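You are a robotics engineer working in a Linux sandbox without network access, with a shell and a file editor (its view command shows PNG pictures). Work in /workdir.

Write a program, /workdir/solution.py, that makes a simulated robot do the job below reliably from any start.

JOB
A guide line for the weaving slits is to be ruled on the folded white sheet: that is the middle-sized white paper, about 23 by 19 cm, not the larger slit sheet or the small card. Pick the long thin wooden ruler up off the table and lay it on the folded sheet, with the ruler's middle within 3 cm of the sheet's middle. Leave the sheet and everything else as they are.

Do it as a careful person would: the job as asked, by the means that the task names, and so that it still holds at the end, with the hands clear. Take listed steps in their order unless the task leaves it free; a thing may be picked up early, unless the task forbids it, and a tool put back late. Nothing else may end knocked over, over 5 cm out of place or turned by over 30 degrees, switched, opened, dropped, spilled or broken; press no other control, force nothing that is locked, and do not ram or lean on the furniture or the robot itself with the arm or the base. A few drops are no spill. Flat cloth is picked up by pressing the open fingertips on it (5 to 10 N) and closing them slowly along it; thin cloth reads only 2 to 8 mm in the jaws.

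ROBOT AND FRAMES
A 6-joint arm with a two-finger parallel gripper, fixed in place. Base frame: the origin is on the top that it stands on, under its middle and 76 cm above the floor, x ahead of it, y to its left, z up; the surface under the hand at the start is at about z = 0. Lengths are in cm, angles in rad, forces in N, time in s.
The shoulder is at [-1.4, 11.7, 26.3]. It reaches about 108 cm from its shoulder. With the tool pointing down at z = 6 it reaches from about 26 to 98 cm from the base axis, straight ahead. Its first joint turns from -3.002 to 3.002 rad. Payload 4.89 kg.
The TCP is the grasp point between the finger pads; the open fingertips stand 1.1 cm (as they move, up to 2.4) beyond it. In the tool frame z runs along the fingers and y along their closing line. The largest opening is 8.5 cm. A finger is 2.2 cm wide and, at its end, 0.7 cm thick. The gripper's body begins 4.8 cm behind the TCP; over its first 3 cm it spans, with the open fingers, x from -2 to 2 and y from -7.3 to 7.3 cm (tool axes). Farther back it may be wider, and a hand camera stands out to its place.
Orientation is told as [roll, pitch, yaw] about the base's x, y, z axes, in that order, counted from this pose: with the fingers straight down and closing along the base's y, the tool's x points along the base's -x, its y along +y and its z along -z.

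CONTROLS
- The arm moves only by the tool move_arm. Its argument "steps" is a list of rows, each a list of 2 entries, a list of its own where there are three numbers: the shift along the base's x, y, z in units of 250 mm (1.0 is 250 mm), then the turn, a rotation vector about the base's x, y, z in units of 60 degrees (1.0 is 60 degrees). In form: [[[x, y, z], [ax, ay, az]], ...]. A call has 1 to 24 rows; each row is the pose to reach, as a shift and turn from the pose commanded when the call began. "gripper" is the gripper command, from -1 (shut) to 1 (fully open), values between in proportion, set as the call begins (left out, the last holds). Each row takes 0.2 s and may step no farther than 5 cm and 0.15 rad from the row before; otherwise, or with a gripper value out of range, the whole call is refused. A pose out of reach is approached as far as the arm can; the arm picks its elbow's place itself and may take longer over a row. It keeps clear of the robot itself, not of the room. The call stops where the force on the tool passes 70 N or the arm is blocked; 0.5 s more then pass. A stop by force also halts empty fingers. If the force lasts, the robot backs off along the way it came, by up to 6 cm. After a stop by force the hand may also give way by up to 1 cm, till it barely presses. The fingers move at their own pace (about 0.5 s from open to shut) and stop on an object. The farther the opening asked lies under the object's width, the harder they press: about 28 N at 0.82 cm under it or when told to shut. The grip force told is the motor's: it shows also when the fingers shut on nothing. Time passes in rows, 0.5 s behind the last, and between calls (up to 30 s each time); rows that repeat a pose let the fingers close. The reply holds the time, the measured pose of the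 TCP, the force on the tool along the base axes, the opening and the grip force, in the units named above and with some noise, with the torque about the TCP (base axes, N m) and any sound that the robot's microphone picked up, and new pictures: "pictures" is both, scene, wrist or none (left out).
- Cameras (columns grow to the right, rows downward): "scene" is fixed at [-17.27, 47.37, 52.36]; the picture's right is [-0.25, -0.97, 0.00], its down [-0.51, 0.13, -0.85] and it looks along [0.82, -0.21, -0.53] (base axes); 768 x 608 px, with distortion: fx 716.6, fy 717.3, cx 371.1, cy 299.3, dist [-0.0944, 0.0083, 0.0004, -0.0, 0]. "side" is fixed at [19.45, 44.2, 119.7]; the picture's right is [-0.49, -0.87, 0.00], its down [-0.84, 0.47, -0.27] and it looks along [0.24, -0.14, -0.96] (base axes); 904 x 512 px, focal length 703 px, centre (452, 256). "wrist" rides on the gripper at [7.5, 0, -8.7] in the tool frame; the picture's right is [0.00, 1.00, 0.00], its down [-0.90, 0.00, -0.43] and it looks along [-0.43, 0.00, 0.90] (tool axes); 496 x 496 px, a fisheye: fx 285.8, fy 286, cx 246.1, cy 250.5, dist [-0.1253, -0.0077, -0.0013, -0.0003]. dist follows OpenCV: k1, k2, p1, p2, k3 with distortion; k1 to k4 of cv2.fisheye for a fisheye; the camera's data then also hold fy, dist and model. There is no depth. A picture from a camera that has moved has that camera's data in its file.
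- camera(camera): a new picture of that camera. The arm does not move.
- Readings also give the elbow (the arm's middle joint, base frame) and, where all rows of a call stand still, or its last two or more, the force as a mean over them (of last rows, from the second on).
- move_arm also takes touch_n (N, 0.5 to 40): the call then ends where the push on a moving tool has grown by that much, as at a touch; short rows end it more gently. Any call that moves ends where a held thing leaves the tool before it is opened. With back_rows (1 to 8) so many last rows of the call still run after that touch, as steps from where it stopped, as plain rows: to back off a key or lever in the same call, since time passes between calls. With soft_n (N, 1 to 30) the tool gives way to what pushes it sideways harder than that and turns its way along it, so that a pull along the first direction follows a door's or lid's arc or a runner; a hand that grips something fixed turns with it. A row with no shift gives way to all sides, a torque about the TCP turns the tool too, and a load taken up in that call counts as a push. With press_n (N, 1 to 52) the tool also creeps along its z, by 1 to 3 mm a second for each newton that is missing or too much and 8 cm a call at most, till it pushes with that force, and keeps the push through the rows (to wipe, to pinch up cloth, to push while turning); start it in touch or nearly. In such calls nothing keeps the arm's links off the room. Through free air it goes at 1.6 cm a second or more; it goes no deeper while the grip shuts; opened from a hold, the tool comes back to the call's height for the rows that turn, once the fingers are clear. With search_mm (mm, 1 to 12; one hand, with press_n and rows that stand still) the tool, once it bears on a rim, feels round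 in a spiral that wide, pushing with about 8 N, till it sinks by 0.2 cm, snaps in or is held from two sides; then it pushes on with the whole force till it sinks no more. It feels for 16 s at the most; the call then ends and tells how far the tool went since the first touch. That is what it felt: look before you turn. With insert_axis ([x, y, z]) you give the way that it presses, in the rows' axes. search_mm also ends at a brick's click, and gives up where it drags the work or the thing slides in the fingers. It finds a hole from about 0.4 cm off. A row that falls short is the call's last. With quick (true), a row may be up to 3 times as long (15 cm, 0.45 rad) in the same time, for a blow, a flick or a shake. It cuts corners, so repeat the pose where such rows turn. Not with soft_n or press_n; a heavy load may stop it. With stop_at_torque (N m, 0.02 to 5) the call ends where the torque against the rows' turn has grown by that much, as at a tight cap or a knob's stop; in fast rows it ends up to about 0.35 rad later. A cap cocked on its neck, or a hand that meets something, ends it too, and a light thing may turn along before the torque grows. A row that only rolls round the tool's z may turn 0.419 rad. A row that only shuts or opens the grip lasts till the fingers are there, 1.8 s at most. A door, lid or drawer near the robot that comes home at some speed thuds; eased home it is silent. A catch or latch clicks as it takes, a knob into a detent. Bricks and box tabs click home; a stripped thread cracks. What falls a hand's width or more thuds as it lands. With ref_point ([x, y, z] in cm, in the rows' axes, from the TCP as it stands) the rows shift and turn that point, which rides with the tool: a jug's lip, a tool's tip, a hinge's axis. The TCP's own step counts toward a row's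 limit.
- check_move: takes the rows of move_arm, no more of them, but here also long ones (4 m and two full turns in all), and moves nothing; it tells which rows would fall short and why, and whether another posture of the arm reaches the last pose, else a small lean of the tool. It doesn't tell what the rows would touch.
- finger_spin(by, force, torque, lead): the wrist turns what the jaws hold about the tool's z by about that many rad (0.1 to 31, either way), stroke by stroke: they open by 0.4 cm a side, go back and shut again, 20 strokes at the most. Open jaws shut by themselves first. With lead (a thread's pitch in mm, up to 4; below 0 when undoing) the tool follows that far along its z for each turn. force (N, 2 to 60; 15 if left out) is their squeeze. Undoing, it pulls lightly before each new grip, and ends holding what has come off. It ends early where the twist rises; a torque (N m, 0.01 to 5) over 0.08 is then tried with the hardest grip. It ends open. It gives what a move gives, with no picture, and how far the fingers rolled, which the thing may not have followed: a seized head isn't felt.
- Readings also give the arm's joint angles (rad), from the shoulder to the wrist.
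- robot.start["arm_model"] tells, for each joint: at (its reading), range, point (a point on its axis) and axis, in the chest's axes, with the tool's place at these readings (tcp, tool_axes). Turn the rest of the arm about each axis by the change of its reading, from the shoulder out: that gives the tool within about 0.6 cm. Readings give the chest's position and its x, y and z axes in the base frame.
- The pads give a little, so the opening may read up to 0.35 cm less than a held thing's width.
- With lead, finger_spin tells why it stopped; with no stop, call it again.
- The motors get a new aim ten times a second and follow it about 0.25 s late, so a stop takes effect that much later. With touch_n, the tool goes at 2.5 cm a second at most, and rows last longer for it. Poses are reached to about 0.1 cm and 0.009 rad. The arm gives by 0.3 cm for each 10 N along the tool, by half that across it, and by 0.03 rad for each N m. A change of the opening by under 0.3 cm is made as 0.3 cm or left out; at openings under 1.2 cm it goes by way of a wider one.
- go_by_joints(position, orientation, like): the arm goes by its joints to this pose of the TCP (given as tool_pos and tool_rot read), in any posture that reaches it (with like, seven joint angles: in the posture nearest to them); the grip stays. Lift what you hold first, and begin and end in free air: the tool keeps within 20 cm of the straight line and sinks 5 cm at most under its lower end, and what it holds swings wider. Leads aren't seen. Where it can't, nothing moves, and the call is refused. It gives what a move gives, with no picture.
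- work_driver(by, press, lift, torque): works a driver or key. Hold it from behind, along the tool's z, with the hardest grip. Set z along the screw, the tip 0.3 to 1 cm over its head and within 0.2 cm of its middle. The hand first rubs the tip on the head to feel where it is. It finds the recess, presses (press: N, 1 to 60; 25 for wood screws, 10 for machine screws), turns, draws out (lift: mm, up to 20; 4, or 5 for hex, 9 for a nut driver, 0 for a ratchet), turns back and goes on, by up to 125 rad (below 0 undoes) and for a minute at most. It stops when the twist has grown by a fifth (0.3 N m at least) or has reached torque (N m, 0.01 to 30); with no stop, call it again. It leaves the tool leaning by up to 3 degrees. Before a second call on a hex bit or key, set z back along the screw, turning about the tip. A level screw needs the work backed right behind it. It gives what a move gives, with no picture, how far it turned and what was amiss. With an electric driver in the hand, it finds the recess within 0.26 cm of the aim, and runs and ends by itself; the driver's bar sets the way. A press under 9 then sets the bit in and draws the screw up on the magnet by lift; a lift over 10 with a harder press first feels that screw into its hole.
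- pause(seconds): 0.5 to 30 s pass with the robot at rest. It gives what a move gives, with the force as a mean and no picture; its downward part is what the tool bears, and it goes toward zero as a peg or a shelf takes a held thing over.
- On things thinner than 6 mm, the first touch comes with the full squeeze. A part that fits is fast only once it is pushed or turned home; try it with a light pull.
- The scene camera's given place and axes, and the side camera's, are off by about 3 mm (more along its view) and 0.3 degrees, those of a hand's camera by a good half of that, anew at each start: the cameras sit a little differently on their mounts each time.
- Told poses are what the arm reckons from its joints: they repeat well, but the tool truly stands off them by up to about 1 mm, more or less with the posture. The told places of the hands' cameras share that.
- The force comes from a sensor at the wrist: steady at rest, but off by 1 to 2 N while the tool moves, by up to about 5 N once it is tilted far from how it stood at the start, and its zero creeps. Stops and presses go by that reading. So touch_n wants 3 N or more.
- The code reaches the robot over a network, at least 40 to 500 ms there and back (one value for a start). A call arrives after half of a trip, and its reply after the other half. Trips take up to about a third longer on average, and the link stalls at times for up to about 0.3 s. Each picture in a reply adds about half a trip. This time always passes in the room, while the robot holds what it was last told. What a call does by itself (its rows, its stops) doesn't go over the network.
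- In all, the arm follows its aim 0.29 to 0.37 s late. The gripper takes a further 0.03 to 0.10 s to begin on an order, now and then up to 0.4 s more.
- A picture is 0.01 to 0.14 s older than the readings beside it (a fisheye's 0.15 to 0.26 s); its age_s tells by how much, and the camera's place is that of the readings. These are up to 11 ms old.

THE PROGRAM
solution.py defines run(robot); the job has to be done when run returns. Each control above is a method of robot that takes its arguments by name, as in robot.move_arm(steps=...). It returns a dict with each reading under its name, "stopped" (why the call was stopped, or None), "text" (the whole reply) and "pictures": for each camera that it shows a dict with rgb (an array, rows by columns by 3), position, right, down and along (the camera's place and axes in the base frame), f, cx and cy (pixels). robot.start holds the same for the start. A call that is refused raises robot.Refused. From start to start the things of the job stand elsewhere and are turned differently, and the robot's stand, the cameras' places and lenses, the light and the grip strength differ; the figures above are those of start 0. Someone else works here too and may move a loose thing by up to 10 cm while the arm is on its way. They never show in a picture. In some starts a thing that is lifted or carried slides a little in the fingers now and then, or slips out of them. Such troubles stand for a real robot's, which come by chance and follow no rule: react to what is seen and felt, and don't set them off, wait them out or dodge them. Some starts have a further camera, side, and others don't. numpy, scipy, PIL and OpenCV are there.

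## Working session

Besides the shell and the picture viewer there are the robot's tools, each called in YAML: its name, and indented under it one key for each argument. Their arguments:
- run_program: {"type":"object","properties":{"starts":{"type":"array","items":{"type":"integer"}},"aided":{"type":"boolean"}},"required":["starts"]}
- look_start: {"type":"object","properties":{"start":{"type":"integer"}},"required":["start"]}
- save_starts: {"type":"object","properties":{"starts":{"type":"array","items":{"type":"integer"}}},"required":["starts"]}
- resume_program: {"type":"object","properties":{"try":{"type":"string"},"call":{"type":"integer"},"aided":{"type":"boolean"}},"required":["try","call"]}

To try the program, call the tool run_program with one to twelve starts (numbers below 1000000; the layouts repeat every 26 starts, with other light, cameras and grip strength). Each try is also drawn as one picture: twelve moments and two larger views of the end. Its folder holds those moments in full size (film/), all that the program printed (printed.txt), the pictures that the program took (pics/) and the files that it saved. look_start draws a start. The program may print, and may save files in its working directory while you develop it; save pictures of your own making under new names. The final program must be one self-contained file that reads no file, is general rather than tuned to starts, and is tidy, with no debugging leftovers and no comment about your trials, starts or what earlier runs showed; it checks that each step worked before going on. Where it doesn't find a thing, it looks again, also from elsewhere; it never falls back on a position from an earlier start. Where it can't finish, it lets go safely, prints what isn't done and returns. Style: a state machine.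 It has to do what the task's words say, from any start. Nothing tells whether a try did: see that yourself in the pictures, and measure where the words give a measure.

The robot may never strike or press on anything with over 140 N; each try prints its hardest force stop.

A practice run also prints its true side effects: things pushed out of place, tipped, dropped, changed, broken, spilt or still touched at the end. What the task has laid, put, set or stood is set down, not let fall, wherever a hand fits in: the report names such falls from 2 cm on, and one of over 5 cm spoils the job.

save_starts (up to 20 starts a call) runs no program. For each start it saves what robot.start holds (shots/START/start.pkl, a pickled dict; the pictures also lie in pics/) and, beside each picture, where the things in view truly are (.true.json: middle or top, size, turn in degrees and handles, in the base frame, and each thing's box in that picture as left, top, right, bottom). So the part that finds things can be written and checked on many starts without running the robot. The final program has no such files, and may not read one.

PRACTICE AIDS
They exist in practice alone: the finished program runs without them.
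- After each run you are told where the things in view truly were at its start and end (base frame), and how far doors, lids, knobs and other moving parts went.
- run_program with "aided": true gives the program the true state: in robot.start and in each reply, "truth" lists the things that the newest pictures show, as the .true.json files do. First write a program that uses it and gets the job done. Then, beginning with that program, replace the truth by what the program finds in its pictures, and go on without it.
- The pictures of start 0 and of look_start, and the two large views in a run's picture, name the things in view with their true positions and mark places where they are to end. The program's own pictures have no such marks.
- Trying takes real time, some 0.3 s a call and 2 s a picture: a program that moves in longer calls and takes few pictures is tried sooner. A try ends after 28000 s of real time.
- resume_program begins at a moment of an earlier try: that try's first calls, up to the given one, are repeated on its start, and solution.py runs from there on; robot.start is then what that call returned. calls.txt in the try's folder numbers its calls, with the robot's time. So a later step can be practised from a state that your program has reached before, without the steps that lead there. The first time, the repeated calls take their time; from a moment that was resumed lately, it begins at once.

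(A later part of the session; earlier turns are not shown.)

run_program:
  starts: [104,105,106,107,108,109,110,111,112,113,114,115]

```text
start 104: the program ran to its end; ended at 131 s after 81 calls; force stops 0; side effects: none; picture: runs/015_start104/film.png
truly, at the start (base frame, cm): wooden ruler middle [38.1, 40.5, 0.2], turned -135.0 degrees; folded white sheet middle [63.8, 26.5, 0.2], its own corners [[75.5, 30.7, 0.0], [63.9, 13.5, 0.0], [63.8, 13.5, 0.1], [75.3, 31.0, 0.1]], 52% lying open; middle table drawer middle [50.9, 41.0, -10.0], slid to 0.0 (shut 0.0, open 32.0); right table drawer middle [16.3, 6.4, -10.0], slid to 0.0 (shut 0.0, open 32.0)
truly, at the end (base frame, cm): wooden ruler middle [64.0, 26.6, 0.3], turned -130.0 degrees; folded white sheet middle [64.0, 26.3, 0.1], its own corners [[75.8, 30.5, 0.0], [64.0, 13.4, 0.0], [63.9, 13.3, 0.2], [75.6, 30.8, 0.2]], 52% lying open; red mechanical pencil middle [54.2, 11.3, 0.4], turned 69.0 degrees; pencil button middle [60.8, 8.5, 0.6], slid to -0.0 (shut 0.0, open 0.2); artificial rose posy middle [88.1, 30.7, 2.1], turned -135.0 degrees; eraser middle [84.5, 17.3, 0.6], turned -155.0 degrees; bone folder middle [75.8, 5.2, 0.3], turned -123.0 degrees; purple paper offcut middle [85.3, 43.6, 0.1], its own corners [[83.6, 45.3, 0.1], [85.5, 41.2, 0.2], [87.1, 42.0, 0.2], [85.2, 46.0, 0.1]], 100% lying open; red felt pen middle [83.1, 4.1, 0.6], turned -136.0 degrees; pen cap middle [79.6, 0.1, 0.6], turned -137.0 degrees; green paper offcut middle [78.5, 52.3, 0.1], its own corners [[79.2, 55.8, 0.1], [76.8, 49.2, 0.2], [77.9, 48.8, 0.2], [80.3, 55.4, 0.1]], 100% lying open; pink paper offcut middle [82.7, 49.5, 0.1], its own corners [[85.1, 51.1, 0.1], [79.8,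 49.7, 0.1], [80.3, 47.8, 0.1], [85.6, 49.3, 0.1]], 100% lying open; middle table drawer middle [50.9, 41.0, -10.0], slid to 0.0 (shut 0.0, open 32.0); orange clamp grip middle [73.6, -3.8, 0.9], turned to -0.0 degrees (shut 0.0, open 32.0); orange paper clamp middle [73.5, -4.3, 0.6], turned 175.0 degrees; blue felt pen middle [84.7, 1.6, 0.6], turned -141.0 degrees
truly, parts that move: middle table drawer slides from 0 (shut) to 320 (open) mm: 0 at the start, 0 to 0 on the way, 0 at the end; right table drawer slides from 0 (shut) to 320 (open) mm: 0 at the start, 0 to 0 on the way, 0 at the end; pencil button slides from 0 (shut) to 2 (open) mm: -0 at the start, -0 to -0 on the way, -0 at the end; orange clamp grip turns from 0 (shut) to 32 (open) degrees: -0 at the start, -0 to -0 on the way, -0 at the end
The ruler may have been moved: looking again.
The ruler is not in the jaws: looking for it again.
The ruler is not in the jaws: looking for it again.
The ruler is not in the jaws: looking for it again.
Done: the ruler lies on the folded sheet, 0.5 cm from its middle.

start 105: the program ran to its end; ended at 61 s after 33 calls; force stops 0; side effects: none; picture: runs/015_start105/film.png
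truly, at the start (base frame, cm): wooden ruler middle [4.2, 87.8, 0.2], turned -90.0 degrees; folded white sheet middle [26.4, 58.8, 0.2], its own corners [[31.7, 70.1, 0.0], [35.7, 49.7, 0.0], [35.6, 49.6, 0.1], [31.3, 70.2, 0.1]], 52% lying open; pencil button middle [37.0, 44.0, 0.6], slid to -0.0 (shut 0.0, open 0.2); red mechanical pencil middle [30.4, 41.3, 0.4], turned 114.0 degrees; glue stick cap middle [51.0, 29.0, 7.6], turned -90.0 degrees; bone folder middle [50.0, 52.2, 0.3], turned -78.0 degrees; teal glue stick middle [51.0, 29.0, 3.6], turned -90.0 degrees; orange clamp grip middle [54.7, 44.4, 0.9], turned to -0.0 degrees (shut 0.0, open 32.0); gift tag middle [52.5, 36.5, 0.1], its own corners [[47.6, 38.4, 0.0], [48.6, 33.0, 0.0], [55.6, 34.2, 0.0], [54.7, 39.7, 0.0]], 100% lying open; orange paper clamp middle [55.1, 43.9, 0.6], turned -140.0 degrees; pen cap middle [56.2, 51.4, 0.6], turned -92.0 degrees; teal glue stick knob middle [51.0, 29.0, 0.7], turned to -0.0 degrees (shut 0.0, open 540.0); slit weaving sheet middle [30.0, 22.5, 0.1], its own corners [[15.5, 33.4, 0.0], [14.9, 12.4, 0.0], [44.5, 11.6, 0.0], [45.1, 32.6, 0.0]], 100% lying open; red felt pen middle [55.8, 56.6, 0.6], turned -91.0 degrees; pen cap middle [58.7, 50.7, 0.6], turned -97.0 degrees; eraser middle [47.5, 67.0, 0.6], turned -110.0 degrees
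truly, at the end (base frame, cm): wooden ruler middle [26.5, 58.9, 0.3], turned -79.0 degrees; folded white sheet middle [26.4, 58.8, 0.1], its own corners [[31.7, 70.1, 0.0], [35.7, 49.7, 0.0], [35.6, 49.6, 0.2], [31.4, 70.2, 0.2]], 52% lying open; red mechanical pencil middle [30.4, 41.3, 0.4], turned 114.0 degrees; pencil button middle [37.0, 44.0, 0.6], slid to -0.0 (shut 0.0, open 0.2); artificial rose posy middle [40.6, 79.0, 2.1], turned -90.0 degrees; eraser middle [47.5, 67.0, 0.6], turned -110.0 degrees; bone folder middle [50.0, 52.2, 0.3], turned -78.0 degrees; purple paper offcut middle [29.5, 86.2, 0.1], its own corners [[27.1, 86.1, 0.1], [31.3, 84.6, 0.2], [31.9, 86.3, 0.2], [27.7, 87.8, 0.1]], 100% lying open; red felt pen middle [55.8, 56.6, 0.6], turned -91.0 degrees; pen cap middle [56.2, 51.4, 0.6], turned -92.0 degrees; green paper offcut middle [18.5, 87.5, 0.1], its own corners [[16.5, 90.4, 0.1], [19.5, 84.1, 0.2], [20.6, 84.6, 0.2], [17.6, 90.9, 0.1]], 100% lying open; pink paper offcut middle [23.5, 88.5, 0.1], its own corners [[24.1, 91.3, 0.1], [21.3, 86.6, 0.1], [23.0, 85.6, 0.1], [25.7, 90.4, 0.1]], 100% lying open; middle table drawer middle [7.0, 60.0, -10.0], slid to 0.0 (shut 0.0, open 32.0); orange clamp grip middle [54.7, 44.4, 0.9], turned to -0.0 degrees (shut 0.0, open 32.0); orange paper clamp middle [55.1, 43.9, 0.6], turned -140.0 degrees; blue felt pen middle [58.8, 56.0, 0.6], turned -96.0 degrees
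truly, parts that move: pencil button slides from 0 (shut) to 2 (open) mm: -0 at the start, -0 to -0 on the way, -0 at the end; orange clamp grip turns from 0 (shut) to 32 (open) degrees: -0 at the start, -0 to -0 on the way, -0 at the end; teal glue stick knob turns from 0 (shut) to 540 (open) degrees: -0 at the start, -0 to -0 on the way, -0 at the end; middle table drawer slides from 0 (shut) to 320 (open) mm: 0 at the start, 0 to 0 on the way, 0 at the end; lamp head turns from 0 (shut) to 45 (open) degrees: 0 at the start, 0 to 0 on the way, 0 at the end
The ruler may have been moved: looking again.
Done: the ruler lies on the folded sheet, 0.6 cm from its middle.

start 106: the program ran to its end; ended at 68 s after 37 calls; force stops 0; side effects: none; picture: runs/015_start106/film.png
truly, at the start (base frame, cm): wooden ruler middle [27.6, 33.9, 0.2], turned -135.0 degrees; folded white sheet middle [60.3, 22.9, 0.2], its own corners [[72.0, 27.2, 0.0], [60.4, 10.0, 0.0], [60.2, 9.9, 0.1], [71.8, 27.5, 0.1]], 52% lying open; glue stick cap middle [56.6, -15.5, 7.6], turned -135.0 degrees; teal glue stick middle [56.6, -15.5, 3.6], turned -135.0 degrees; pencil button middle [57.3, 5.0, 0.6], slid to -0.0 (shut 0.0, open 0.2); gift tag middle [62.9, -11.3, 0.1], its own corners [[60.8, -6.5, 0.0], [57.7, -11.0, 0.0], [63.6, -15.1, 0.0], [66.7, -10.6, 0.0]], 100% lying open; red mechanical pencil middle [50.7, 7.8, 0.4], turned 69.0 degrees; orange clamp grip middle [70.0, -7.3, 0.9], turned to -0.0 degrees (shut 0.0, open 32.0); orange paper clamp middle [70.0, -7.9, 0.6], turned 175.0 degrees; teal glue stick knob middle [56.6, -15.5, 0.7], turned to -0.0 degrees (shut 0.0, open 540.0); bone folder middle [72.3, 1.6, 0.3], turned -123.0 degrees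; pen cap middle [76.1, -3.4, 0.6], turned -137.0 degrees; pen cap middle [77.4, -5.6, 0.6], turned -142.0 degrees; orange colouring pencil middle [72.0, -24.3, 9.0], turned 120.0 degrees; red felt pen middle [79.5, 0.6, 0.6], turned -136.0 degrees; slit weaving sheet middle [37.1, -5.3, 0.1], its own corners [[34.5, 12.7, 0.0], [19.3, -1.8, 0.0], [39.7, -23.3, 0.0], [54.9, -8.8, 0.0]], 100% lying open
truly, at the end (base frame, cm): wooden ruler middle [60.5, 23.3, 0.3], turned -124.0 degrees; folded white sheet middle [60.4, 22.9, 0.1], its own corners [[72.1, 27.1, 0.0], [60.5, 9.9, 0.0], [60.4, 9.9, 0.2], [71.9, 27.4, 0.2]], 52% lying open; red mechanical pencil middle [50.7, 7.8, 0.4], turned 69.0 degrees; pencil button middle [57.3, 5.0, 0.6], slid to -0.0 (shut 0.0, open 0.2); artificial rose posy middle [84.5, 27.2, 2.1], turned -135.0 degrees; eraser middle [81.0, 13.8, 0.6], turned -155.0 degrees; bone folder middle [72.3, 1.6, 0.3], turned -123.0 degrees; purple paper offcut middle [81.8, 40.1, 0.1], its own corners [[80.0, 41.8, 0.1], [81.9, 37.7, 0.2], [83.5, 38.4, 0.2], [81.6, 42.5, 0.1]], 100% lying open; red felt pen middle [79.5, 0.6, 0.6], turned -136.0 degrees; green paper offcut middle [74.9, 48.8, 0.1], its own corners [[75.6, 52.3, 0.1], [73.2, 45.7, 0.2], [74.3, 45.3, 0.2], [76.7, 51.9, 0.1]], 100% lying open; pink paper offcut middle [79.2, 46.0, 0.1], its own corners [[81.6, 47.6, 0.1], [76.3, 46.2, 0.1], [76.8, 44.3, 0.1], [82.1, 45.8, 0.1]], 100% lying open; middle table drawer middle [47.4, 37.5, -10.0], slid to 0.0 (shut 0.0, open 32.0); pen cap middle [76.1, -3.4, 0.6], turned -137.0 degrees; orange clamp grip middle [70.0, -7.3, 0.9], turned to -0.0 degrees (shut 0.0, open 32.0); orange paper clamp middle [70.0, -7.9, 0.6], turned 175.0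 degrees; blue felt pen middle [81.2, -1.9, 0.6], turned -141.0 degrees
truly, parts that move: pencil button slides from 0 (shut) to 2 (open) mm: -0 at the start, -0 to -0 on the way, -0 at the end; orange clamp grip turns from 0 (shut) to 32 (open) degrees: -0 at the start, -0 to -0 on the way, -0 at the end; teal glue stick knob turns from 0 (shut) to 540 (open) degrees: -0 at the start, -0 to -0 on the way, -0 at the end; middle table drawer slides from 0 (shut) to 320 (open) mm: 0 at the start, 0 to 0 on the way, 0 at the end; right table drawer slides from 0 (shut) to 320 (open) mm: 0 at the start, 0 to 0 on the way, 0 at the end
The ruler is not in the jaws: looking for it again.
Done: the ruler lies on the folded sheet, 0.8 cm from its middle.

start 107: the program ran to its end; ended at 51 s after 23 calls; force stops 0; side effects: none; picture: runs/015_start107/film.png
truly, at the start (base frame, cm): wooden ruler middle [25.7, 35.5, 0.2], turned -135.0 degrees; folded white sheet middle [56.7, 19.4, 0.2], its own corners [[68.5, 23.7, 0.0], [56.9, 6.4, 0.0], [56.7, 6.4, 0.1], [68.2, 23.9, 0.1]], 52% lying open; middle table drawer middle [43.9, 33.9, -10.0], slid to 0.0 (shut 0.0, open 32.0)
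truly, at the end (base frame, cm): wooden ruler middle [57.1, 19.6, 0.3], turned -125.0 degrees; folded white sheet middle [56.7, 19.4, 0.1], its own corners [[68.5, 23.7, 0.0], [56.9, 6.4, 0.0], [56.7, 6.4, 0.2], [68.3, 23.9, 0.2]], 52% lying open; red mechanical pencil middle [47.2, 4.2, 0.4], turned 69.0 degrees; pencil button middle [53.7, 1.5, 0.6], slid to -0.0 (shut 0.0, open 0.2); artificial rose posy middle [81.0, 23.6, 2.1], turned -135.0 degrees; eraser middle [77.4, 10.3, 0.6], turned -155.0 degrees; bone folder middle [68.7, -1.9, 0.3], turned -123.0 degrees; purple paper offcut middle [78.3, 36.6, 0.1], its own corners [[76.5, 38.2, 0.1], [78.4, 34.1, 0.2], [80.0, 34.9, 0.2], [78.1, 39.0, 0.1]], 100% lying open; red felt pen middle [76.0, -2.9, 0.6], turned -136.0 degrees; pen cap middle [72.6, -7.0, 0.6], turned -137.0 degrees; green paper offcut middle [71.4, 45.3, 0.1], its own corners [[72.1, 48.7, 0.1], [69.7, 42.2, 0.2], [70.8, 41.8, 0.2], [73.2, 48.3, 0.1]], 100% lying open; pink paper offcut middle [75.7, 42.4, 0.1], its own corners [[78.1, 44.0, 0.1], [72.8, 42.6, 0.1], [73.3, 40.8, 0.1], [78.6, 42.2, 0.1]], 100% lying open; orange clamp grip middle [66.5, -10.8, 0.9], turned to -0.0 degrees (shut 0.0, open 32.0); orange paper clamp middle [66.5, -11.4, 0.6], turned 175.0 degrees; blue felt pen middle [77.7, -5.5, 0.6], turned -141.0 degrees; pen cap middle [73.9, -9.2, 0.6], turned -142.0 degrees
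truly, parts that move: middle table drawer slides from 0 (shut) to 320 (open) mm: 0 at the start, 0 to 0 on the way, 0 at the end; pencil button slides from 0 (shut) to 2 (open) mm: -0 at the start, -0 to -0 on the way, -0 at the end; orange clamp grip turns from 0 (shut) to 32 (open) degrees: -0 at the start, -0 to -0 on the way, -0 at the end
Done: the ruler lies on the folded sheet, 0.7 cm from its middle.

start 108: the program ran to its end; ended at 59 s after 33 calls; force stops 0; side effects: none; picture: runs/015_start108/film.png
truly, at the start (base frame, cm): wooden ruler middle [37.3, 50.6, 0.2], turned -135.0 degrees; folded white sheet middle [56.7, 19.4, 0.2], its own corners [[68.5, 23.7, 0.0], [56.9, 6.4, 0.0], [56.7, 6.4, 0.1], [68.2, 24.0, 0.1]], 52% lying open; middle table drawer middle [43.8, 33.9, -10.0], slid to 0.0 (shut 0.0, open 32.0); green paper offcut middle [71.4, 45.3, 0.1], its own corners [[72.1, 48.7, 0.1], [69.7, 42.2, 0.2], [70.8, 41.8, 0.2], [73.2, 48.3, 0.1]], 100% lying open
truly, at the end (base frame, cm): wooden ruler middle [57.0, 19.2, 0.3], turned -129.0 degrees; folded white sheet middle [56.7, 19.4, 0.1], its own corners [[68.5, 23.7, 0.0], [56.9, 6.4, 0.0], [56.7, 6.4, 0.2], [68.2, 23.9, 0.2]], 52% lying open; red mechanical pencil middle [47.2, 4.2, 0.4], turned 69.0 degrees; pencil button middle [53.7, 1.5, 0.6], slid to -0.0 (shut 0.0, open 0.2); artificial rose posy middle [81.0, 23.6, 2.1], turned -135.0 degrees; eraser middle [77.4, 10.3, 0.6], turned -155.0 degrees; bone folder middle [68.7, -1.9, 0.3], turned -123.0 degrees; purple paper offcut middle [78.3, 36.6, 0.1], its own corners [[76.5, 38.2, 0.1], [78.4, 34.2, 0.2], [80.0, 34.9, 0.2], [78.1, 39.0, 0.1]], 100% lying open; red felt pen middle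 [76.0, -2.9, 0.6], turned -136.0 degrees; pen cap middle [72.6, -7.0, 0.6], turned -137.0 degrees; green paper offcut middle [71.4, 45.3, 0.1], its own corners [[72.1, 48.7, 0.1], [69.7, 42.2, 0.2], [70.8, 41.8, 0.2], [73.2, 48.3, 0.1]], 100% lying open; pink paper offcut middle [75.7, 42.4, 0.1], its own corners [[78.1, 44.1, 0.1], [72.8, 42.6, 0.1], [73.2, 40.8, 0.1], [78.6, 42.2, 0.1]], 100% lying open; middle table drawer middle [43.8, 33.9, -10.0], slid to 0.0 (shut 0.0, open 32.0); orange clamp grip middle [66.5, -10.8, 0.9], turned to -0.0 degrees (shut 0.0, open 32.0); orange paper clamp middle [66.5, -11.4, 0.6], turned 175.0 degrees; blue felt pen middle [77.7, -5.4, 0.6], turned -141.0 degrees
truly, parts that move: middle table drawer slides from 0 (shut) to 320 (open) mm: 0 at the start, 0 to 0 on the way, 0 at the end; pencil button slides from 0 (shut) to 2 (open) mm: -0 at the start, -0 to -0 on the way, -0 at the end; orange clamp grip turns from 0 (shut) to 32 (open) degrees: -0 at the start, -0 to -0 on the way, -0 at the end
The ruler may have been moved: looking again.
Done: the ruler lies on the folded sheet, 0.6 cm from its middle.

start 109: the program ran to its end; ended at 60 s after 37 calls; force stops 0; side effects: none; picture: runs/015_start109/film.png
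truly, at the start (base frame, cm): wooden ruler middle [10.2, 56.5, 0.2], turned -90.0 degrees; folded white sheet middle [26.4, 58.8, 0.2], its own corners [[31.7, 70.1, 0.0], [35.7, 49.8, 0.0], [35.6, 49.6, 0.1], [31.3, 70.2, 0.1]], 52% lying open; middle table drawer middle [7.0, 60.0, -10.0], slid to 0.0 (shut 0.0, open 32.0)
truly, at the end (base frame, cm): wooden ruler middle [26.3, 58.8, 0.3], turned -79.0 degrees; folded white sheet middle [26.4, 58.8, 0.1], its own corners [[31.7, 70.1, 0.0], [35.7, 49.8, 0.0], [35.6, 49.6, 0.2], [31.3, 70.2, 0.2]], 52% lying open; red mechanical pencil middle [30.4, 41.3, 0.4], turned 114.0 degrees; pencil button middle [37.0, 44.0, 0.6], slid to -0.0 (shut 0.0, open 0.2); artificial rose posy middle [40.6, 79.0, 2.1], turned -90.0 degrees; eraser middle [47.5, 67.0, 0.6], turned -110.0 degrees; bone folder middle [49.9, 52.3, 0.3], turned -78.0 degrees; purple paper offcut middle [29.5, 86.2, 0.1], its own corners [[27.1, 86.1, 0.1], [31.3, 84.6, 0.2], [31.9, 86.3, 0.2], [27.7, 87.8, 0.1]], 100% lying open; red felt pen middle [55.8, 56.7, 0.6], turned -91.0 degrees; pen cap middle [56.2, 51.4, 0.6], turned -92.0 degrees; green paper offcut middle [18.5, 87.5, 0.1], its own corners [[16.5, 90.4, 0.1], [19.5, 84.1, 0.2], [20.5, 84.6, 0.2], [17.6, 90.9, 0.1]], 100% lying open; pink paper offcut middle [23.5, 88.5, 0.1], its own corners [[24.1, 91.3, 0.1], [21.3, 86.6, 0.1], [23.0, 85.6, 0.1], [25.7, 90.4, 0.1]], 100% lying open; orange clamp grip middle [54.7, 44.4, 0.9], turned to -0.0 degrees (shut 0.0, open 32.0); orange paper clamp middle [55.1, 43.9, 0.6], turned -140.0 degrees; blue felt pen middle [58.8, 56.1, 0.6], turned -96.0 degrees; pen cap middle [58.7, 50.8, 0.6], turned -97.0 degrees
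truly, parts that move: middle table drawer slides from 0 (shut) to 320 (open) mm: 0 at the start, 0 to 0 on the way, 0 at the end; pencil button slides from 0 (shut) to 2 (open) mm: -0 at the start, -0 to -0 on the way, -0 at the end; orange clamp grip turns from 0 (shut) to 32 (open) degrees: -0 at the start, -0 to -0 on the way, -0 at the end
The ruler is not in the jaws: looking for it again.
Done: the ruler lies on the folded sheet, 0.4 cm from its middle.

start 110: the program ran to its end; ended at 56 s after 33 calls; force stops 0; side effects: none; picture: runs/015_start110/film.png
truly, at the start (base frame, cm): wooden ruler middle [12.4, 49.6, 0.2], turned -90.0 degrees; folded white sheet middle [26.4, 53.8, 0.2], its own corners [[31.7, 65.1, 0.0], [35.7, 44.7, 0.0], [35.6, 44.6, 0.1], [31.3, 65.2, 0.1]], 52% lying open; glue stick cap middle [51.0, 24.0, 7.6], turned -90.0 degrees; orange clamp grip middle [54.7, 39.4, 0.9], turned to -0.0 degrees (shut 0.0, open 32.0); orange paper clamp middle [55.1, 38.9, 0.6], turned -140.0 degrees; teal glue stick middle [51.0, 24.0, 3.6], turned -90.0 degrees; gift tag middle [52.5, 31.5, 0.1], its own corners [[47.6, 33.4, 0.0], [48.6, 28.0, 0.0], [55.6, 29.2, 0.0], [54.7, 34.7, 0.0]], 100% lying open; pen cap middle [56.2, 46.4, 0.6], turned -92.0 degrees; bone folder middle [50.0, 47.2, 0.3], turned -78.0 degrees; orange colouring pencil middle [68.1, 28.8, 9.0], turned 165.0 degrees; pen cap middle [58.7, 45.7, 0.6], turned -97.0 degrees; pencil button middle [37.0, 39.0, 0.6], slid to -0.0 (shut 0.0, open 0.2); red felt pen middle [55.8, 51.6, 0.6], turned -91.0 degrees; teal glue stick knob middle [51.0, 24.0, 0.7], turned to -0.0 degrees (shut 0.0, open 540.0); blue felt pen middle [58.8, 51.0, 0.6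], turned -96.0 degrees; green colouring pencil middle [72.9, 30.3, 9.0], turned 50.0 degrees
truly, at the end (base frame, cm): wooden ruler middle [26.3, 53.8, 0.3], turned -80.0 degrees; folded white sheet middle [26.4, 53.8, 0.1], its own corners [[31.7, 65.1, 0.0], [35.7, 44.7, 0.0], [35.6, 44.6, 0.2], [31.4, 65.2, 0.2]], 52% lying open; red mechanical pencil middle [30.4, 36.3, 0.4], turned 114.0 degrees; pencil button middle [37.0, 39.0, 0.6], slid to -0.0 (shut 0.0, open 0.2); artificial rose posy middle [40.6, 74.0, 2.1], turned -90.0 degrees; eraser middle [47.5, 62.0, 0.6], turned -110.0 degrees; bone folder middle [50.0, 47.2, 0.3], turned -78.0 degrees; purple paper offcut middle [29.5, 81.2, 0.1], its own corners [[27.1, 81.1, 0.1], [31.3, 79.6, 0.2], [31.9, 81.3, 0.2], [27.7, 82.8, 0.1]], 100% lying open; red felt pen middle [55.8, 51.6, 0.6], turned -91.0 degrees; green paper offcut middle [18.5, 82.5, 0.1], its own corners [[16.5, 85.4, 0.1], [19.5, 79.1, 0.2], [20.6, 79.6, 0.2], [17.6, 85.9, 0.1]], 100% lying open; pink paper offcut middle [23.5, 83.5, 0.1], its own corners [[24.1, 86.3, 0.1], [21.3, 81.6, 0.1], [23.0, 80.6, 0.1], [25.7, 85.4, 0.1]], 100% lying open; pen cap middle [56.2, 46.4, 0.6], turned -92.0 degrees; middle table drawer middle [7.0, 55.0, -10.0], slid to 0.0 (shut 0.0, open 32.0); orange clamp grip middle [54.7, 39.4, 0.9], turned to -0.0 degrees (shut 0.0, open 32.0); orange paper clamp middle [55.1, 38.9, 0.6], turned -140.0 degrees; blue felt pen middle [58.8, 51.0, 0.6], turned -96.0 degrees
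truly, parts that move: orange clamp grip turns from 0 (shut) to 32 (open) degrees: -0 at the start, -0 to -0 on the way, -0 at the end; pencil button slides from 0 (shut) to 2 (open) mm: -0 at the start, -0 to -0 on the way, -0 at the end; teal glue stick knob turns from 0 (shut) to 540 (open) degrees: -0 at the start, -0 to -0 on the way, -0 at the end; middle table drawer slides from 0 (shut) to 320 (open) mm: 0 at the start, 0 to 0 on the way, 0 at the end
The ruler may have been moved: looking again.
Done: the ruler lies on the folded sheet, 0.4 cm from its middle.

start 111: the program ran to its end; ended at 92 s after 50 calls; force stops 0; side effects: none; picture: runs/015_start111/film.png
truly, at the start (base frame, cm): wooden ruler middle [-0.4, 41.6, 0.2], turned -90.0 degrees; folded white sheet middle [26.4, 53.8, 0.2], its own corners [[31.7, 65.1, 0.0], [35.7, 44.8, 0.0], [35.6, 44.6, 0.1], [31.3, 65.2, 0.1]], 52% lying open; middle table drawer middle [7.0, 55.0, -10.0], slid to 0.0 (shut 0.0, open 32.0)
truly, at the end (base frame, cm): wooden ruler middle [26.4, 54.0, 0.3], turned -79.0 degrees; folded white sheet middle [26.4, 53.8, 0.1], its own corners [[31.7, 65.1, 0.0], [35.7, 44.7, 0.0], [35.6, 44.6, 0.2], [31.3, 65.2, 0.2]], 52% lying open; red mechanical pencil middle [30.4, 36.3, 0.4], turned 114.0 degrees; pencil button middle [37.0, 39.0, 0.6], slid to -0.0 (shut 0.0, open 0.2); artificial rose posy middle [40.6, 74.0, 2.1], turned -90.0 degrees; eraser middle [47.5, 62.0, 0.6], turned -110.0 degrees; bone folder middle [49.9, 47.3, 0.3], turned -78.0 degrees; purple paper offcut middle [29.5, 81.2, 0.1], its own corners [[27.1, 81.1, 0.1], [31.3, 79.6, 0.2], [31.9, 81.3, 0.2], [27.7, 82.8, 0.1]], 100% lying open; red felt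 pen middle [55.8, 51.7, 0.6], turned -91.0 degrees; green paper offcut middle [18.5, 82.5, 0.1], its own corners [[16.5, 85.4, 0.1], [19.5, 79.1, 0.2], [20.5, 79.6, 0.2], [17.6, 85.9, 0.1]], 100% lying open; pink paper offcut middle [23.5, 83.5, 0.1], its own corners [[24.1, 86.3, 0.1], [21.3, 81.6, 0.1], [23.0, 80.6, 0.1], [25.7, 85.4, 0.1]], 100% lying open; pen cap middle [56.2, 46.4, 0.6], turned -92.0 degrees; orange clamp grip middle [54.7, 39.4, 0.9], turned to -0.0 degrees (shut 0.0, open 32.0); orange paper clamp middle [55.1, 38.9, 0.6], turned -140.0 degrees; blue felt pen middle [58.8, 51.1, 0.6], turned -96.0 degrees; pen cap middle [58.7, 45.8, 0.6], turned -97.0 degrees
truly, parts that move: middle table drawer slides from 0 (shut) to 320 (open) mm: 0 at the start, 0 to 0 on the way, 0 at the end; pencil button slides from 0 (shut) to 2 (open) mm: -0 at the start, -0 to -0 on the way, -0 at the end; orange clamp grip turns from 0 (shut) to 32 (open) degrees: -0 at the start, -0 to -0 on the way, -0 at the end; right table drawer slides from 0 (shut) to 320 (open) mm: 0 at the start, 0 to 0 on the way, 0 at the end
The ruler may have been moved: looking again.
The ruler is not in the jaws: looking for it again.
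Done: the ruler lies on the folded sheet, 0.6 cm from its middle.

start 112: the program ran to its end; ended at 76 s after 40 calls; force stops 0; side effects: none; picture: runs/015_start112/film.png
truly, at the start (base frame, cm): wooden ruler middle [11.1, 80.0, 0.2], turned -90.0 degrees; folded white sheet middle [26.4, 58.8, 0.2], its own corners [[31.7, 70.1, 0.0], [35.7, 49.7, 0.0], [35.6, 49.6, 0.1], [31.3, 70.2, 0.1]], 52% lying open; middle table drawer middle [7.0, 60.0, -10.0], slid to 0.0 (shut 0.0, open 32.0)
truly, at the end (base frame, cm): wooden ruler middle [26.4, 58.4, 0.3], turned -80.0 degrees; folded white sheet middle [26.5, 58.8, 0.1], its own corners [[31.7, 70.1, 0.0], [35.8, 49.7, 0.0], [35.7, 49.6, 0.2], [31.4, 70.2, 0.2]], 52% lying open; red mechanical pencil middle [30.4, 41.3, 0.4], turned 114.0 degrees; pencil button middle [37.0, 44.0, 0.6], slid to -0.0 (shut 0.0, open 0.2); artificial rose posy middle [40.6, 79.0, 2.1], turned -90.0 degrees; eraser middle [47.5, 67.0, 0.6], turned -110.0 degrees; bone folder middle [50.0, 52.2, 0.3], turned -78.0 degrees; purple paper offcut middle [29.5, 86.2, 0.1], its own corners [[27.1, 86.1, 0.1], [31.3, 84.6, 0.2], [31.9, 86.3, 0.2], [27.7, 87.8, 0.1]], 100% lying open; red felt pen middle [55.8, 56.6, 0.6], turned -91.0 degrees; green paper offcut middle [18.5, 87.5, 0.1], its own corners [[16.5, 90.4, 0.1], [19.5, 84.1, 0.2], [20.6, 84.6, 0.2], [17.6, 90.9, 0.1]], 100% lying open; pink paper offcut middle [23.5, 88.5, 0.1], its own corners [[24.1, 91.3, 0.1], [21.3, 86.6, 0.1], [23.0, 85.6, 0.1], [25.7, 90.4, 0.1]], 100% lying open; pen cap middle [56.2, 51.4, 0.6], turned -92.0 degrees; orange clamp grip middle [54.7, 44.4, 0.9], turned to -0.0 degrees (shut 0.0, open 32.0); orange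 paper clamp middle [55.1, 43.9, 0.6], turned -140.0 degrees; blue felt pen middle [58.8, 56.0, 0.6], turned -96.0 degrees; pen cap middle [58.7, 50.7, 0.6], turned -97.0 degrees
truly, parts that move: middle table drawer slides from 0 (shut) to 320 (open) mm: 0 at the start, 0 to 0 on the way, 0 at the end; pencil button slides from 0 (shut) to 2 (open) mm: -0 at the start, -0 to -0 on the way, -0 at the end; orange clamp grip turns from 0 (shut) to 32 (open) degrees: -0 at the start, -0 to -0 on the way, -0 at the end; lamp head turns from 0 (shut) to 45 (open) degrees: 0 at the start, 0 to 0 on the way, 0 at the end
The ruler is not in the jaws: looking for it again.
Done: the ruler lies on the folded sheet, 0.1 cm from its middle.

start 113: the program ran to its end; ended at 90 s after 50 calls; force stops 0; side effects: none; picture: runs/015_start113/film.png
truly, at the start (base frame, cm): wooden ruler middle [2.3, 67.9, 0.2], turned -90.0 degrees; folded white sheet middle [26.4, 58.8, 0.2], its own corners [[31.7, 70.1, 0.0], [35.7, 49.8, 0.0], [35.6, 49.6, 0.1], [31.3, 70.2, 0.1]], 52% lying open; middle table drawer middle [7.0, 60.0, -10.0], slid to 0.0 (shut 0.0, open 32.0)
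truly, at the end (base frame, cm): wooden ruler middle [26.1, 58.8, 0.3], turned -79.0 degrees; folded white sheet middle [26.4, 58.8, 0.1], its own corners [[31.7, 70.1, 0.0], [35.7, 49.8, 0.0], [35.6, 49.6, 0.2], [31.3, 70.2, 0.2]], 52% lying open; red mechanical pencil middle [30.4, 41.3, 0.4], turned 114.0 degrees; pencil button middle [37.0, 44.0, 0.6], slid to -0.0 (shut 0.0, open 0.2); artificial rose posy middle [40.6, 79.0, 2.1], turned -90.0 degrees; eraser middle [47.5, 67.0, 0.6], turned -110.0 degrees; bone folder middle [49.9, 52.3, 0.3], turned -78.0 degrees; purple paper offcut middle [29.5, 86.2, 0.1], its own corners [[27.1, 86.1, 0.1], [31.3, 84.6, 0.2], [31.9, 86.3, 0.2], [27.7, 87.8, 0.1]], 100% lying open; red felt pen middle [55.8, 56.7, 0.6], turned -91.0 degrees; green paper offcut middle [18.5, 87.5, 0.1], its own corners [[16.5, 90.4, 0.1], [19.5, 84.1, 0.2], [20.5, 84.6, 0.2], [17.6, 90.9, 0.1]], 100% lying open; pink paper offcut middle [23.5, 88.5, 0.1], its own corners [[24.1, 91.3, 0.1], [21.3, 86.6, 0.1], [23.0, 85.6, 0.1], [25.7, 90.4, 0.1]], 100% lying open; pen cap middle [56.2, 51.4, 0.6], turned -92.0 degrees; orange clamp grip middle [54.7, 44.4, 0.9], turned to -0.0 degrees (shut 0.0, open 32.0); orange paper clamp middle [55.1, 43.9, 0.6], turned -140.0 degrees; blue felt pen middle [58.8, 56.1, 0.6], turned -96.0 degrees; pen cap middle [58.7, 50.8, 0.6], turned -97.0 degrees
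truly, parts that move: middle table drawer slides from 0 (shut) to 320 (open) mm: 0 at the start, 0 to 0 on the way, 0 at the end; pencil button slides from 0 (shut) to 2 (open) mm: -0 at the start, -0 to -0 on the way, -0 at the end; orange clamp grip turns from 0 (shut) to 32 (open) degrees: -0 at the start, -0 to -0 on the way, -0 at the end
The ruler may have been moved: looking again.
The ruler is not in the jaws: looking for it again.
Done: the ruler lies on the folded sheet, 0.4 cm from its middle.

start 114: the program ran to its end; ended at 44 s after 23 calls; force stops 0; side effects: none; picture: runs/015_start114/film.png
truly, at the start (base frame, cm): wooden ruler middle [7.7, 40.2, 0.2], turned -90.0 degrees; folded white sheet middle [26.4, 58.8, 0.2], its own corners [[31.7, 70.1, 0.0], [35.7, 49.7, 0.0], [35.6, 49.6, 0.1], [31.3, 70.2, 0.1]], 52% lying open; glue stick cap middle [51.0, 29.0, 7.6], turned -90.0 degrees; teal glue stick middle [51.0, 29.0, 3.6], turned -90.0 degrees; orange colouring pencil middle [68.1, 33.8, 9.0], turned 165.0 degrees; teal glue stick knob middle [51.0, 29.0, 0.7], turned to -0.0 degrees (shut 0.0, open 540.0); gift tag middle [52.5, 36.5, 0.1], its own corners [[47.6, 38.4, 0.0], [48.6, 33.0, 0.0], [55.6, 34.2, 0.0], [54.7, 39.7, 0.0]], 100% lying open; punch lever middle [58.7, 18.0, 4.7], turned to -0.0 degrees (shut 0.0, open 13.0); purple colouring pencil middle [72.1, 30.2, 9.0], turned -70.0 degrees; orange clamp grip middle [54.7, 44.4, 0.9], turned to -0.0 degrees (shut 0.0, open 32.0); green colouring pencil middle [72.9, 35.3, 9.0], turned 50.0 degrees; orange paper clamp middle [55.1, 43.9, 0.6], turned -140.0 degrees; pen pot middle [71.0, 33.0, 4.9], turned -90.0 degrees; hole punch middle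 [59.2, 18.0, 2.2], turned -90.0 degrees; pencil button middle [37.0, 44.0, 0.6], slid to -0.0 (shut 0.0, open 0.2); pen cap middle [56.2, 51.4, 0.6], turned -92.0 degrees
truly, at the end (base frame, cm): wooden ruler middle [26.4, 59.2, 0.3], turned -80.0 degrees; folded white sheet middle [26.4, 58.8, 0.1], its own corners [[31.7, 70.1, 0.0], [35.7, 49.7, 0.0], [35.6, 49.6, 0.2], [31.4, 70.2, 0.2]], 52% lying open; red mechanical pencil middle [30.4, 41.3, 0.4], turned 114.0 degrees; pencil button middle [37.0, 44.0, 0.6], slid to -0.0 (shut 0.0, open 0.2); artificial rose posy middle [40.6, 79.0, 2.1], turned -90.0 degrees; eraser middle [47.5, 67.0, 0.6], turned -110.0 degrees; bone folder middle [50.0, 52.2, 0.3], turned -78.0 degrees; purple paper offcut middle [29.5, 86.2, 0.1], its own corners [[27.1, 86.1, 0.1], [31.3, 84.6, 0.2], [31.9, 86.3, 0.2], [27.7, 87.8, 0.1]], 100% lying open; red felt pen middle [55.8, 56.6, 0.6], turned -91.0 degrees; pen cap middle [56.2, 51.4, 0.6], turned -92.0 degrees; green paper offcut middle [18.5, 87.5, 0.1], its own corners [[16.5, 90.4, 0.1], [19.5, 84.1, 0.2], [20.6, 84.6, 0.2], [17.6, 90.9, 0.1]], 100% lying open; pink paper offcut middle [23.5, 88.5, 0.1], its own corners [[24.1, 91.3, 0.1], [21.3, 86.6, 0.1], [23.0, 85.6, 0.1], [25.7, 90.4, 0.1]], 100% lying open; orange clamp grip middle [54.7, 44.4, 0.9], turned to -0.0 degrees (shut 0.0, open 32.0); orange paper clamp middle [55.1, 43.9, 0.6], turned -140.0 degrees; blue felt pen middle [58.8, 56.0, 0.6], turned -96.0 degrees; pen cap middle [58.7, 50.7, 0.6], turned -97.0 degrees
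truly, parts that move: teal glue stick knob turns from 0 (shut) to 540 (open) degrees: -0 at the start, -0 to -0 on the way, -0 at the end; punch lever turns from 0 (shut) to 13 (open) degrees: -0 at the start, -0 to -0 on the way, -0 at the end; orange clamp grip turns from 0 (shut) to 32 (open) degrees: -0 at the start, -0 to -0 on the way, -0 at the end; pencil button slides from 0 (shut) to 2 (open) mm: -0 at the start, -0 to -0 on the way, -0 at the end; right table drawer slides from 0 (shut) to 320 (open) mm: 0 at the start, 0 to 0 on the way, 0 at the end
Done: the ruler lies on the folded sheet, 0.8 cm from its middle.

start 115: the program ran to its end; ended at 46 s after 23 calls; force stops 0; side effects: none; picture: runs/015_start115/film.png
truly, at the start (base frame, cm): wooden ruler middle [46.7, -36.8, 0.2], turned 135.0 degrees; folded white sheet middle [30.0, -67.3, 0.2], its own corners [[34.3, -79.1, 0.0], [17.0, -67.5, 0.0], [17.0, -67.3, 0.1], [34.6, -78.8, 0.1]], 52% lying open; glue stick cap middle [-8.5, -63.6, 7.6], turned 135.0 degrees; teal glue stick middle [-8.5, -63.6, 3.6], turned 135.0 degrees; pencil button middle [12.1, -64.3, 0.6], slid to -0.0 (shut 0.0, open 0.2); gift tag middle [-4.2, -70.0, 0.1], its own corners [[0.6, -67.9, 0.0], [-3.9, -64.7, 0.0], [-8.0, -70.6, 0.0], [-3.5, -73.8, 0.0]], 100% lying open; teal glue stick knob middle [-8.5, -63.6, 0.7], turned to -0.0 degrees (shut 0.0, open 540.0); orange clamp grip middle [-0.2, -77.1, 0.9], turned to -0.0 degrees (shut 0.0, open 32.0); red mechanical pencil middle [14.8, -57.8, 0.4], turned -21.0 degrees; orange paper clamp middle [-0.8, -77.1, 0.6], turned 85.0 degrees; orange colouring pencil middle [-17.2, -79.1, 9.0], turned 30.0 degrees; bone folder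 middle [8.7, -79.3, 0.3], turned 147.0 degrees; pen cap middle [3.6, -83.2, 0.6], turned 133.0 degrees; punch lever middle [-21.7, -61.3, 4.7], turned to -0.0 degrees (shut 0.0, open 13.0); pen cap middle [1.4, -84.5, 0.6], turned 128.0 degrees; slit weaving sheet middle [1.8, -44.2, 0.1], its own corners [[19.7, -41.6, 0.0], [5.3, -26.4, 0.0], [-16.2, -46.8, 0.0], [-1.8, -62.0, 0.0]], 100% lying open
truly, at the end (base frame, cm): wooden ruler middle [29.8, -67.1, 0.3], turned 141.0 degrees; folded white sheet middle [30.0, -67.4, 0.1], its own corners [[34.3, -79.1, 0.0], [17.0, -67.5, 0.0], [17.0, -67.4, 0.2], [34.5, -78.9, 0.2]], 52% lying open; red mechanical pencil middle [14.8, -57.8, 0.4], turned -21.0 degrees; pencil button middle [12.1, -64.3, 0.6], slid to -0.0 (shut 0.0, open 0.2); artificial rose posy middle [34.2, -91.6, 2.1], turned 135.0 degrees; eraser middle [20.9, -88.0, 0.6], turned 115.0 degrees; bone folder middle [8.7, -79.3, 0.3], turned 147.0 degrees; purple paper offcut middle [47.2, -88.9, 0.1], its own corners [[48.8, -87.1, 0.1], [44.7, -89.0, 0.2], [45.5, -90.6, 0.2], [49.6, -88.7, 0.1]], 100% lying open; red felt pen middle [7.7, -86.6, 0.6], turned 134.0 degrees; green paper offcut middle [55.9, -82.0, 0.1], its own corners [[59.3, -82.7, 0.1], [52.8, -80.3, 0.2], [52.4, -81.4, 0.2], [58.9, -83.8, 0.1]], 100% lying open; pink paper offcut middle [53.0, -86.3, 0.1], its own corners [[54.6, -88.7, 0.1], [53.2, -83.4, 0.1], [51.4, -83.9, 0.1], [52.8, -89.2, 0.1]], 100% lying open; middle table drawer middle [44.5, -54.5, -10.0], slid to 0.0 (shut 0.0, open 32.0); pen cap middle [3.6, -83.2, 0.6], turned 133.0 degrees; orange clamp grip middle [-0.2, -77.1, 0.9], turned to -0.0 degrees (shut 0.0, open 32.0); orange paper clamp middle [-0.8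, -77.1, 0.6], turned 85.0 degrees; blue felt pen middle [5.1, -88.3, 0.6], turned 129.0 degrees
truly, parts that move: pencil button slides from 0 (shut) to 2 (open) mm: -0 at the start, -0 to -0 on the way, -0 at the end; teal glue stick knob turns from 0 (shut) to 540 (open) degrees: -0 at the start, -0 to -0 on the way, -0 at the end; orange clamp grip turns from 0 (shut) to 32 (open) degrees: -0 at the start, -0 to -0 on the way, -0 at the end; punch lever turns from 0 (shut) to 13 (open) degrees: -0 at the start, -0 to -0 on the way, -0 at the end; middle table drawer slides from 0 (shut) to 320 (open) mm: 0 at the start, 0 to 0 on the way, 0 at the end; right table drawer slides from 0 (shut) to 320 (open) mm: 0 at the start, 0 to 0 on the way, 0 at the end
Done: the ruler lies on the folded sheet, 0.1 cm from its middle.
```

```bash
cd /workdir && ls runs/015_start104; for s in 104 106 109 111 112 113; do echo == $s; cat runs/015_start$s/calls.txt | awk '{printf "%s:%s:%s ", $1,$2,substr($4,1,3)}'; echo; done; cat summary.py | head -30
```

```text
calls.txt
film
film.png
pics
printed.txt
solution.py
== 104
1:5.9:mov 2:6.0:cam 3:11.4:mov 4:11.6:cam 5:13.9:mov 6:15.1:mov 7:16.7:mov 8:16.8:cam 9:19.5:mov 10:21.1:mov 11:22.3:mov 12:22.4:cam 13:24.4:mov 14:24.5:cam 15:26.8:mov 16:28.0:mov 17:29.6:mov 18:29.7:cam 19:34.9:mov 20:36.1:mov 21:37.7:mov 22:39.5:mov 23:42.9:mov 24:44.0:mov 25:45.6:mov 26:47.0:mov 27:48.9:mov 28:50.0:mov 29:50.1:cam 30:52.2:mov 31:52.4:cam 32:54.9:mov 33:56.0:mov 34:57.6:mov 35:57.8:cam 36:63.1:mov 37:64.3:mov 38:65.9:mov 39:67.7:mov 40:69.3:mov 41:69.4:cam 42:71.2:mov 43:72.3:mov 44:74.0:mov 45:75.5:mov 46:77.2:mov 47:78.3:mov 48:78.5:cam 49:80.9:mov 50:82.1:mov 51:83.7:mov 52:83.8:cam 53:89.1:mov 54:90.3:mov 55:91.9:mov 56:93.5:mov 57:94.7:mov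 58:96.3:mov 59:97.7:mov 60:99.3:mov 61:100.5:mov 62:100.6:cam 63:102.8:mov 64:104.0:mov 65:105.6:mov 66:105.7:cam 67:111.0:mov 68:112.2:mov 69:113.8:mov 70:115.6:mov 71:116.9:mov 72:117.0:cam 73:119.0:mov 74:121.9:mov 75:123.1:mov 76:124.5:mov 77:126.1:mov 78:127.7:mov 79:129.3:mov 80:131.1:mov 81:131.2:cam 
== 106
1:5.1:mov 2:5.2:cam 3:11.1:mov 4:11.2:cam 5:13.6:mov 6:14.8:mov 7:16.4:mov 8:16.6:cam 9:21.8:mov 10:23.0:mov 11:24.6:mov 12:26.0:mov 13:27.2:mov 14:28.8:mov 15:30.2:mov 16:31.8:mov 17:33.0:mov 18:33.2:cam 19:35.4:mov 20:36.6:mov 21:38.2:mov 22:38.4:cam 23:43.6:mov 24:44.8:mov 25:46.5:mov 26:48.3:mov 27:52.7:mov 28:52.9:cam 29:55.0:mov 30:57.7:mov 31:58.9:mov 32:60.6:mov 33:62.3:mov 34:63.9:mov 35:65.7:mov 36:67.5:mov 37:67.7:cam 
== 109
1:6.2:mov 2:6.2:cam 3:11.1:mov 4:11.1:cam 5:13.1:mov 6:14.1:mov 7:15.6:mov 8:15.6:cam 9:20.6:mov 10:21.6:mov 11:23.1:mov 12:24.4:mov 13:25.5:mov 14:26.9:mov 15:28.2:mov 16:29.8:mov 17:30.9:mov 18:30.9:cam 19:33.0:mov 20:34.0:mov 21:35.5:mov 22:35.5:cam 23:40.5:mov 24:41.6:mov 25:43.0:mov 26:44.7:mov 27:46.9:mov 28:47.0:cam 29:48.9:mov 30:51.6:mov 31:52.7:mov 32:54.1:mov 33:55.6:mov 34:57.0:mov 35:58.7:mov 36:60.3:mov 37:60.4:cam 
== 111
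1:6.2:mov 2:6.5:cam 3:12.2:mov 4:12.5:cam 5:14.9:mov 6:16.2:mov 7:18.0:mov 8:18.2:cam 9:21.0:mov 10:22.8:mov 11:24.1:mov 12:24.4:cam 13:26.6:mov 14:26.8:cam 15:29.3:mov 16:30.6:mov 17:32.3:mov 18:32.6:cam 19:38.0:mov 20:39.3:mov 21:41.1:mov 22:43.0:mov 23:44.8:mov 24:46.1:mov 25:47.8:mov 26:49.4:mov 27:51.3:mov 28:52.6:mov 29:52.9:cam 30:55.1:mov 31:55.3:cam 32:57.7:mov 33:59.1:mov 34:60.8:mov 35:61.0:cam 36:66.4:mov 37:67.8:mov 38:69.5:mov 39:71.4:mov 40:75.6:mov 41:75.8:cam 42:78.1:mov 43:80.9:mov 44:82.2:mov 45:84.0:mov 46:85.7:mov 47:87.4:mov 48:89.4:mov 49:91.3:mov 50:91.5:cam 
== 112
1:6.1:mov 2:6.3:cam 3:12.1:mov 4:12.3:cam 5:14.9:mov 6:16.2:mov 7:17.9:mov 8:18.2:cam 9:23.7:mov 10:25.0:mov 11:26.7:mov 12:28.6:mov 13:30.6:mov 14:31.9:mov 15:33.6:mov 16:35.1:mov 17:36.9:mov 18:38.2:mov 19:38.4:cam 20:40.5:mov 21:40.7:cam 22:43.1:mov 23:44.4:mov 24:46.1:mov 25:46.4:cam 26:52.0:mov 27:53.3:mov 28:55.0:mov 29:56.9:mov 30:59.7:mov 31:59.9:cam 32:62.1:mov 33:65.0:mov 34:66.3:mov 35:68.0:mov 36:69.7:mov 37:71.5:mov 38:73.4:mov 39:75.3:mov 40:75.5:cam 
== 113
1:6.1:mov 2:6.4:cam 3:12.0:mov 4:12.3:cam 5:14.8:mov 6:16.1:mov 7:17.8:mov 8:18.1:cam 9:20.8:mov 10:22.5:mov 11:23.8:mov 12:24.1:cam 13:26.2:mov 14:26.5:cam 15:28.8:mov 16:30.0:mov 17:31.7:mov 18:32.0:cam 19:37.4:mov 20:38.6:mov 21:40.7:mov 22:42.7:mov 23:45.0:mov 24:46.3:mov 25:48.0:mov 26:49.5:mov 27:51.4:mov 28:52.8:mov 29:53.1:cam 30:55.0:mov 31:55.3:cam 32:57.9:mov 33:59.2:mov 34:60.9:mov 35:61.2:cam 36:66.6:mov 37:67.9:mov 38:69.6:mov 39:71.5:mov 40:74.2:mov 41:74.5:cam 42:76.7:mov 43:79.6:mov 44:80.9:mov 45:82.6:mov 46:84.3:mov 47:86.0:mov 48:88.0:mov 49:89.8:mov 50:90.1:cam 
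import pickle,json,glob,os
import numpy as np
from PIL import Image, ImageDraw
ss=sorted(int(x) for x in os.listdir('shots'))
for s in ss:
    d=pickle.load(open(f'shots/{s}/start.pkl','rb'))
    th={}
    for f in glob.glob(f'shots/{s}/pics/*.true.json'):
        for t in json.load(open(f))['things']: th[t['name']]=t
    r=th.get('wooden ruler'); sh=th.get('folded white sheet')
    print(s,list(d['pictures']),d['tool_pos'],d['tool_rot'],'| ruler',r and (r['centre'],r['size'],r['yaw']),'| sheet',sh and (sh['centre'],sh['top_z'],sh['lies_open']))
    c=np.array(sh['corners']); print('     sides',np.round(np.linalg.norm(c-np.roll(c,1,0),axis=1),1),c[:,2], 'scene',d['pictures']['scene']['position'],[n for n in th if n not in('wooden ruler','folded white sheet')])
for cam in ['scene','side','wrist']:
  for part in range(0,len(ss),9):
    ims=[]
    for s in ss[part:part+9]:
        f=f'shots/{s}/pics/000_{cam}.png'
        if not os.path.exists(f): continue
        im=Image.open(f).convert('RGB'); im=im.resize((620,int(620*im.height/im.width)))
        ImageDraw.Draw(im).text((5,5),str(s),fill=(255,0,0),font_size=24); ims.append(im)
    h=max(i.height for i in ims)
    M=Image.new('RGB',(620*3,h*3))
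    for i,im in enumerate(ims): M.paste(im,((i%3)*620,(i//3)*h))
    M.save(f'pics/m_{cam}_{part//9}.png')
```

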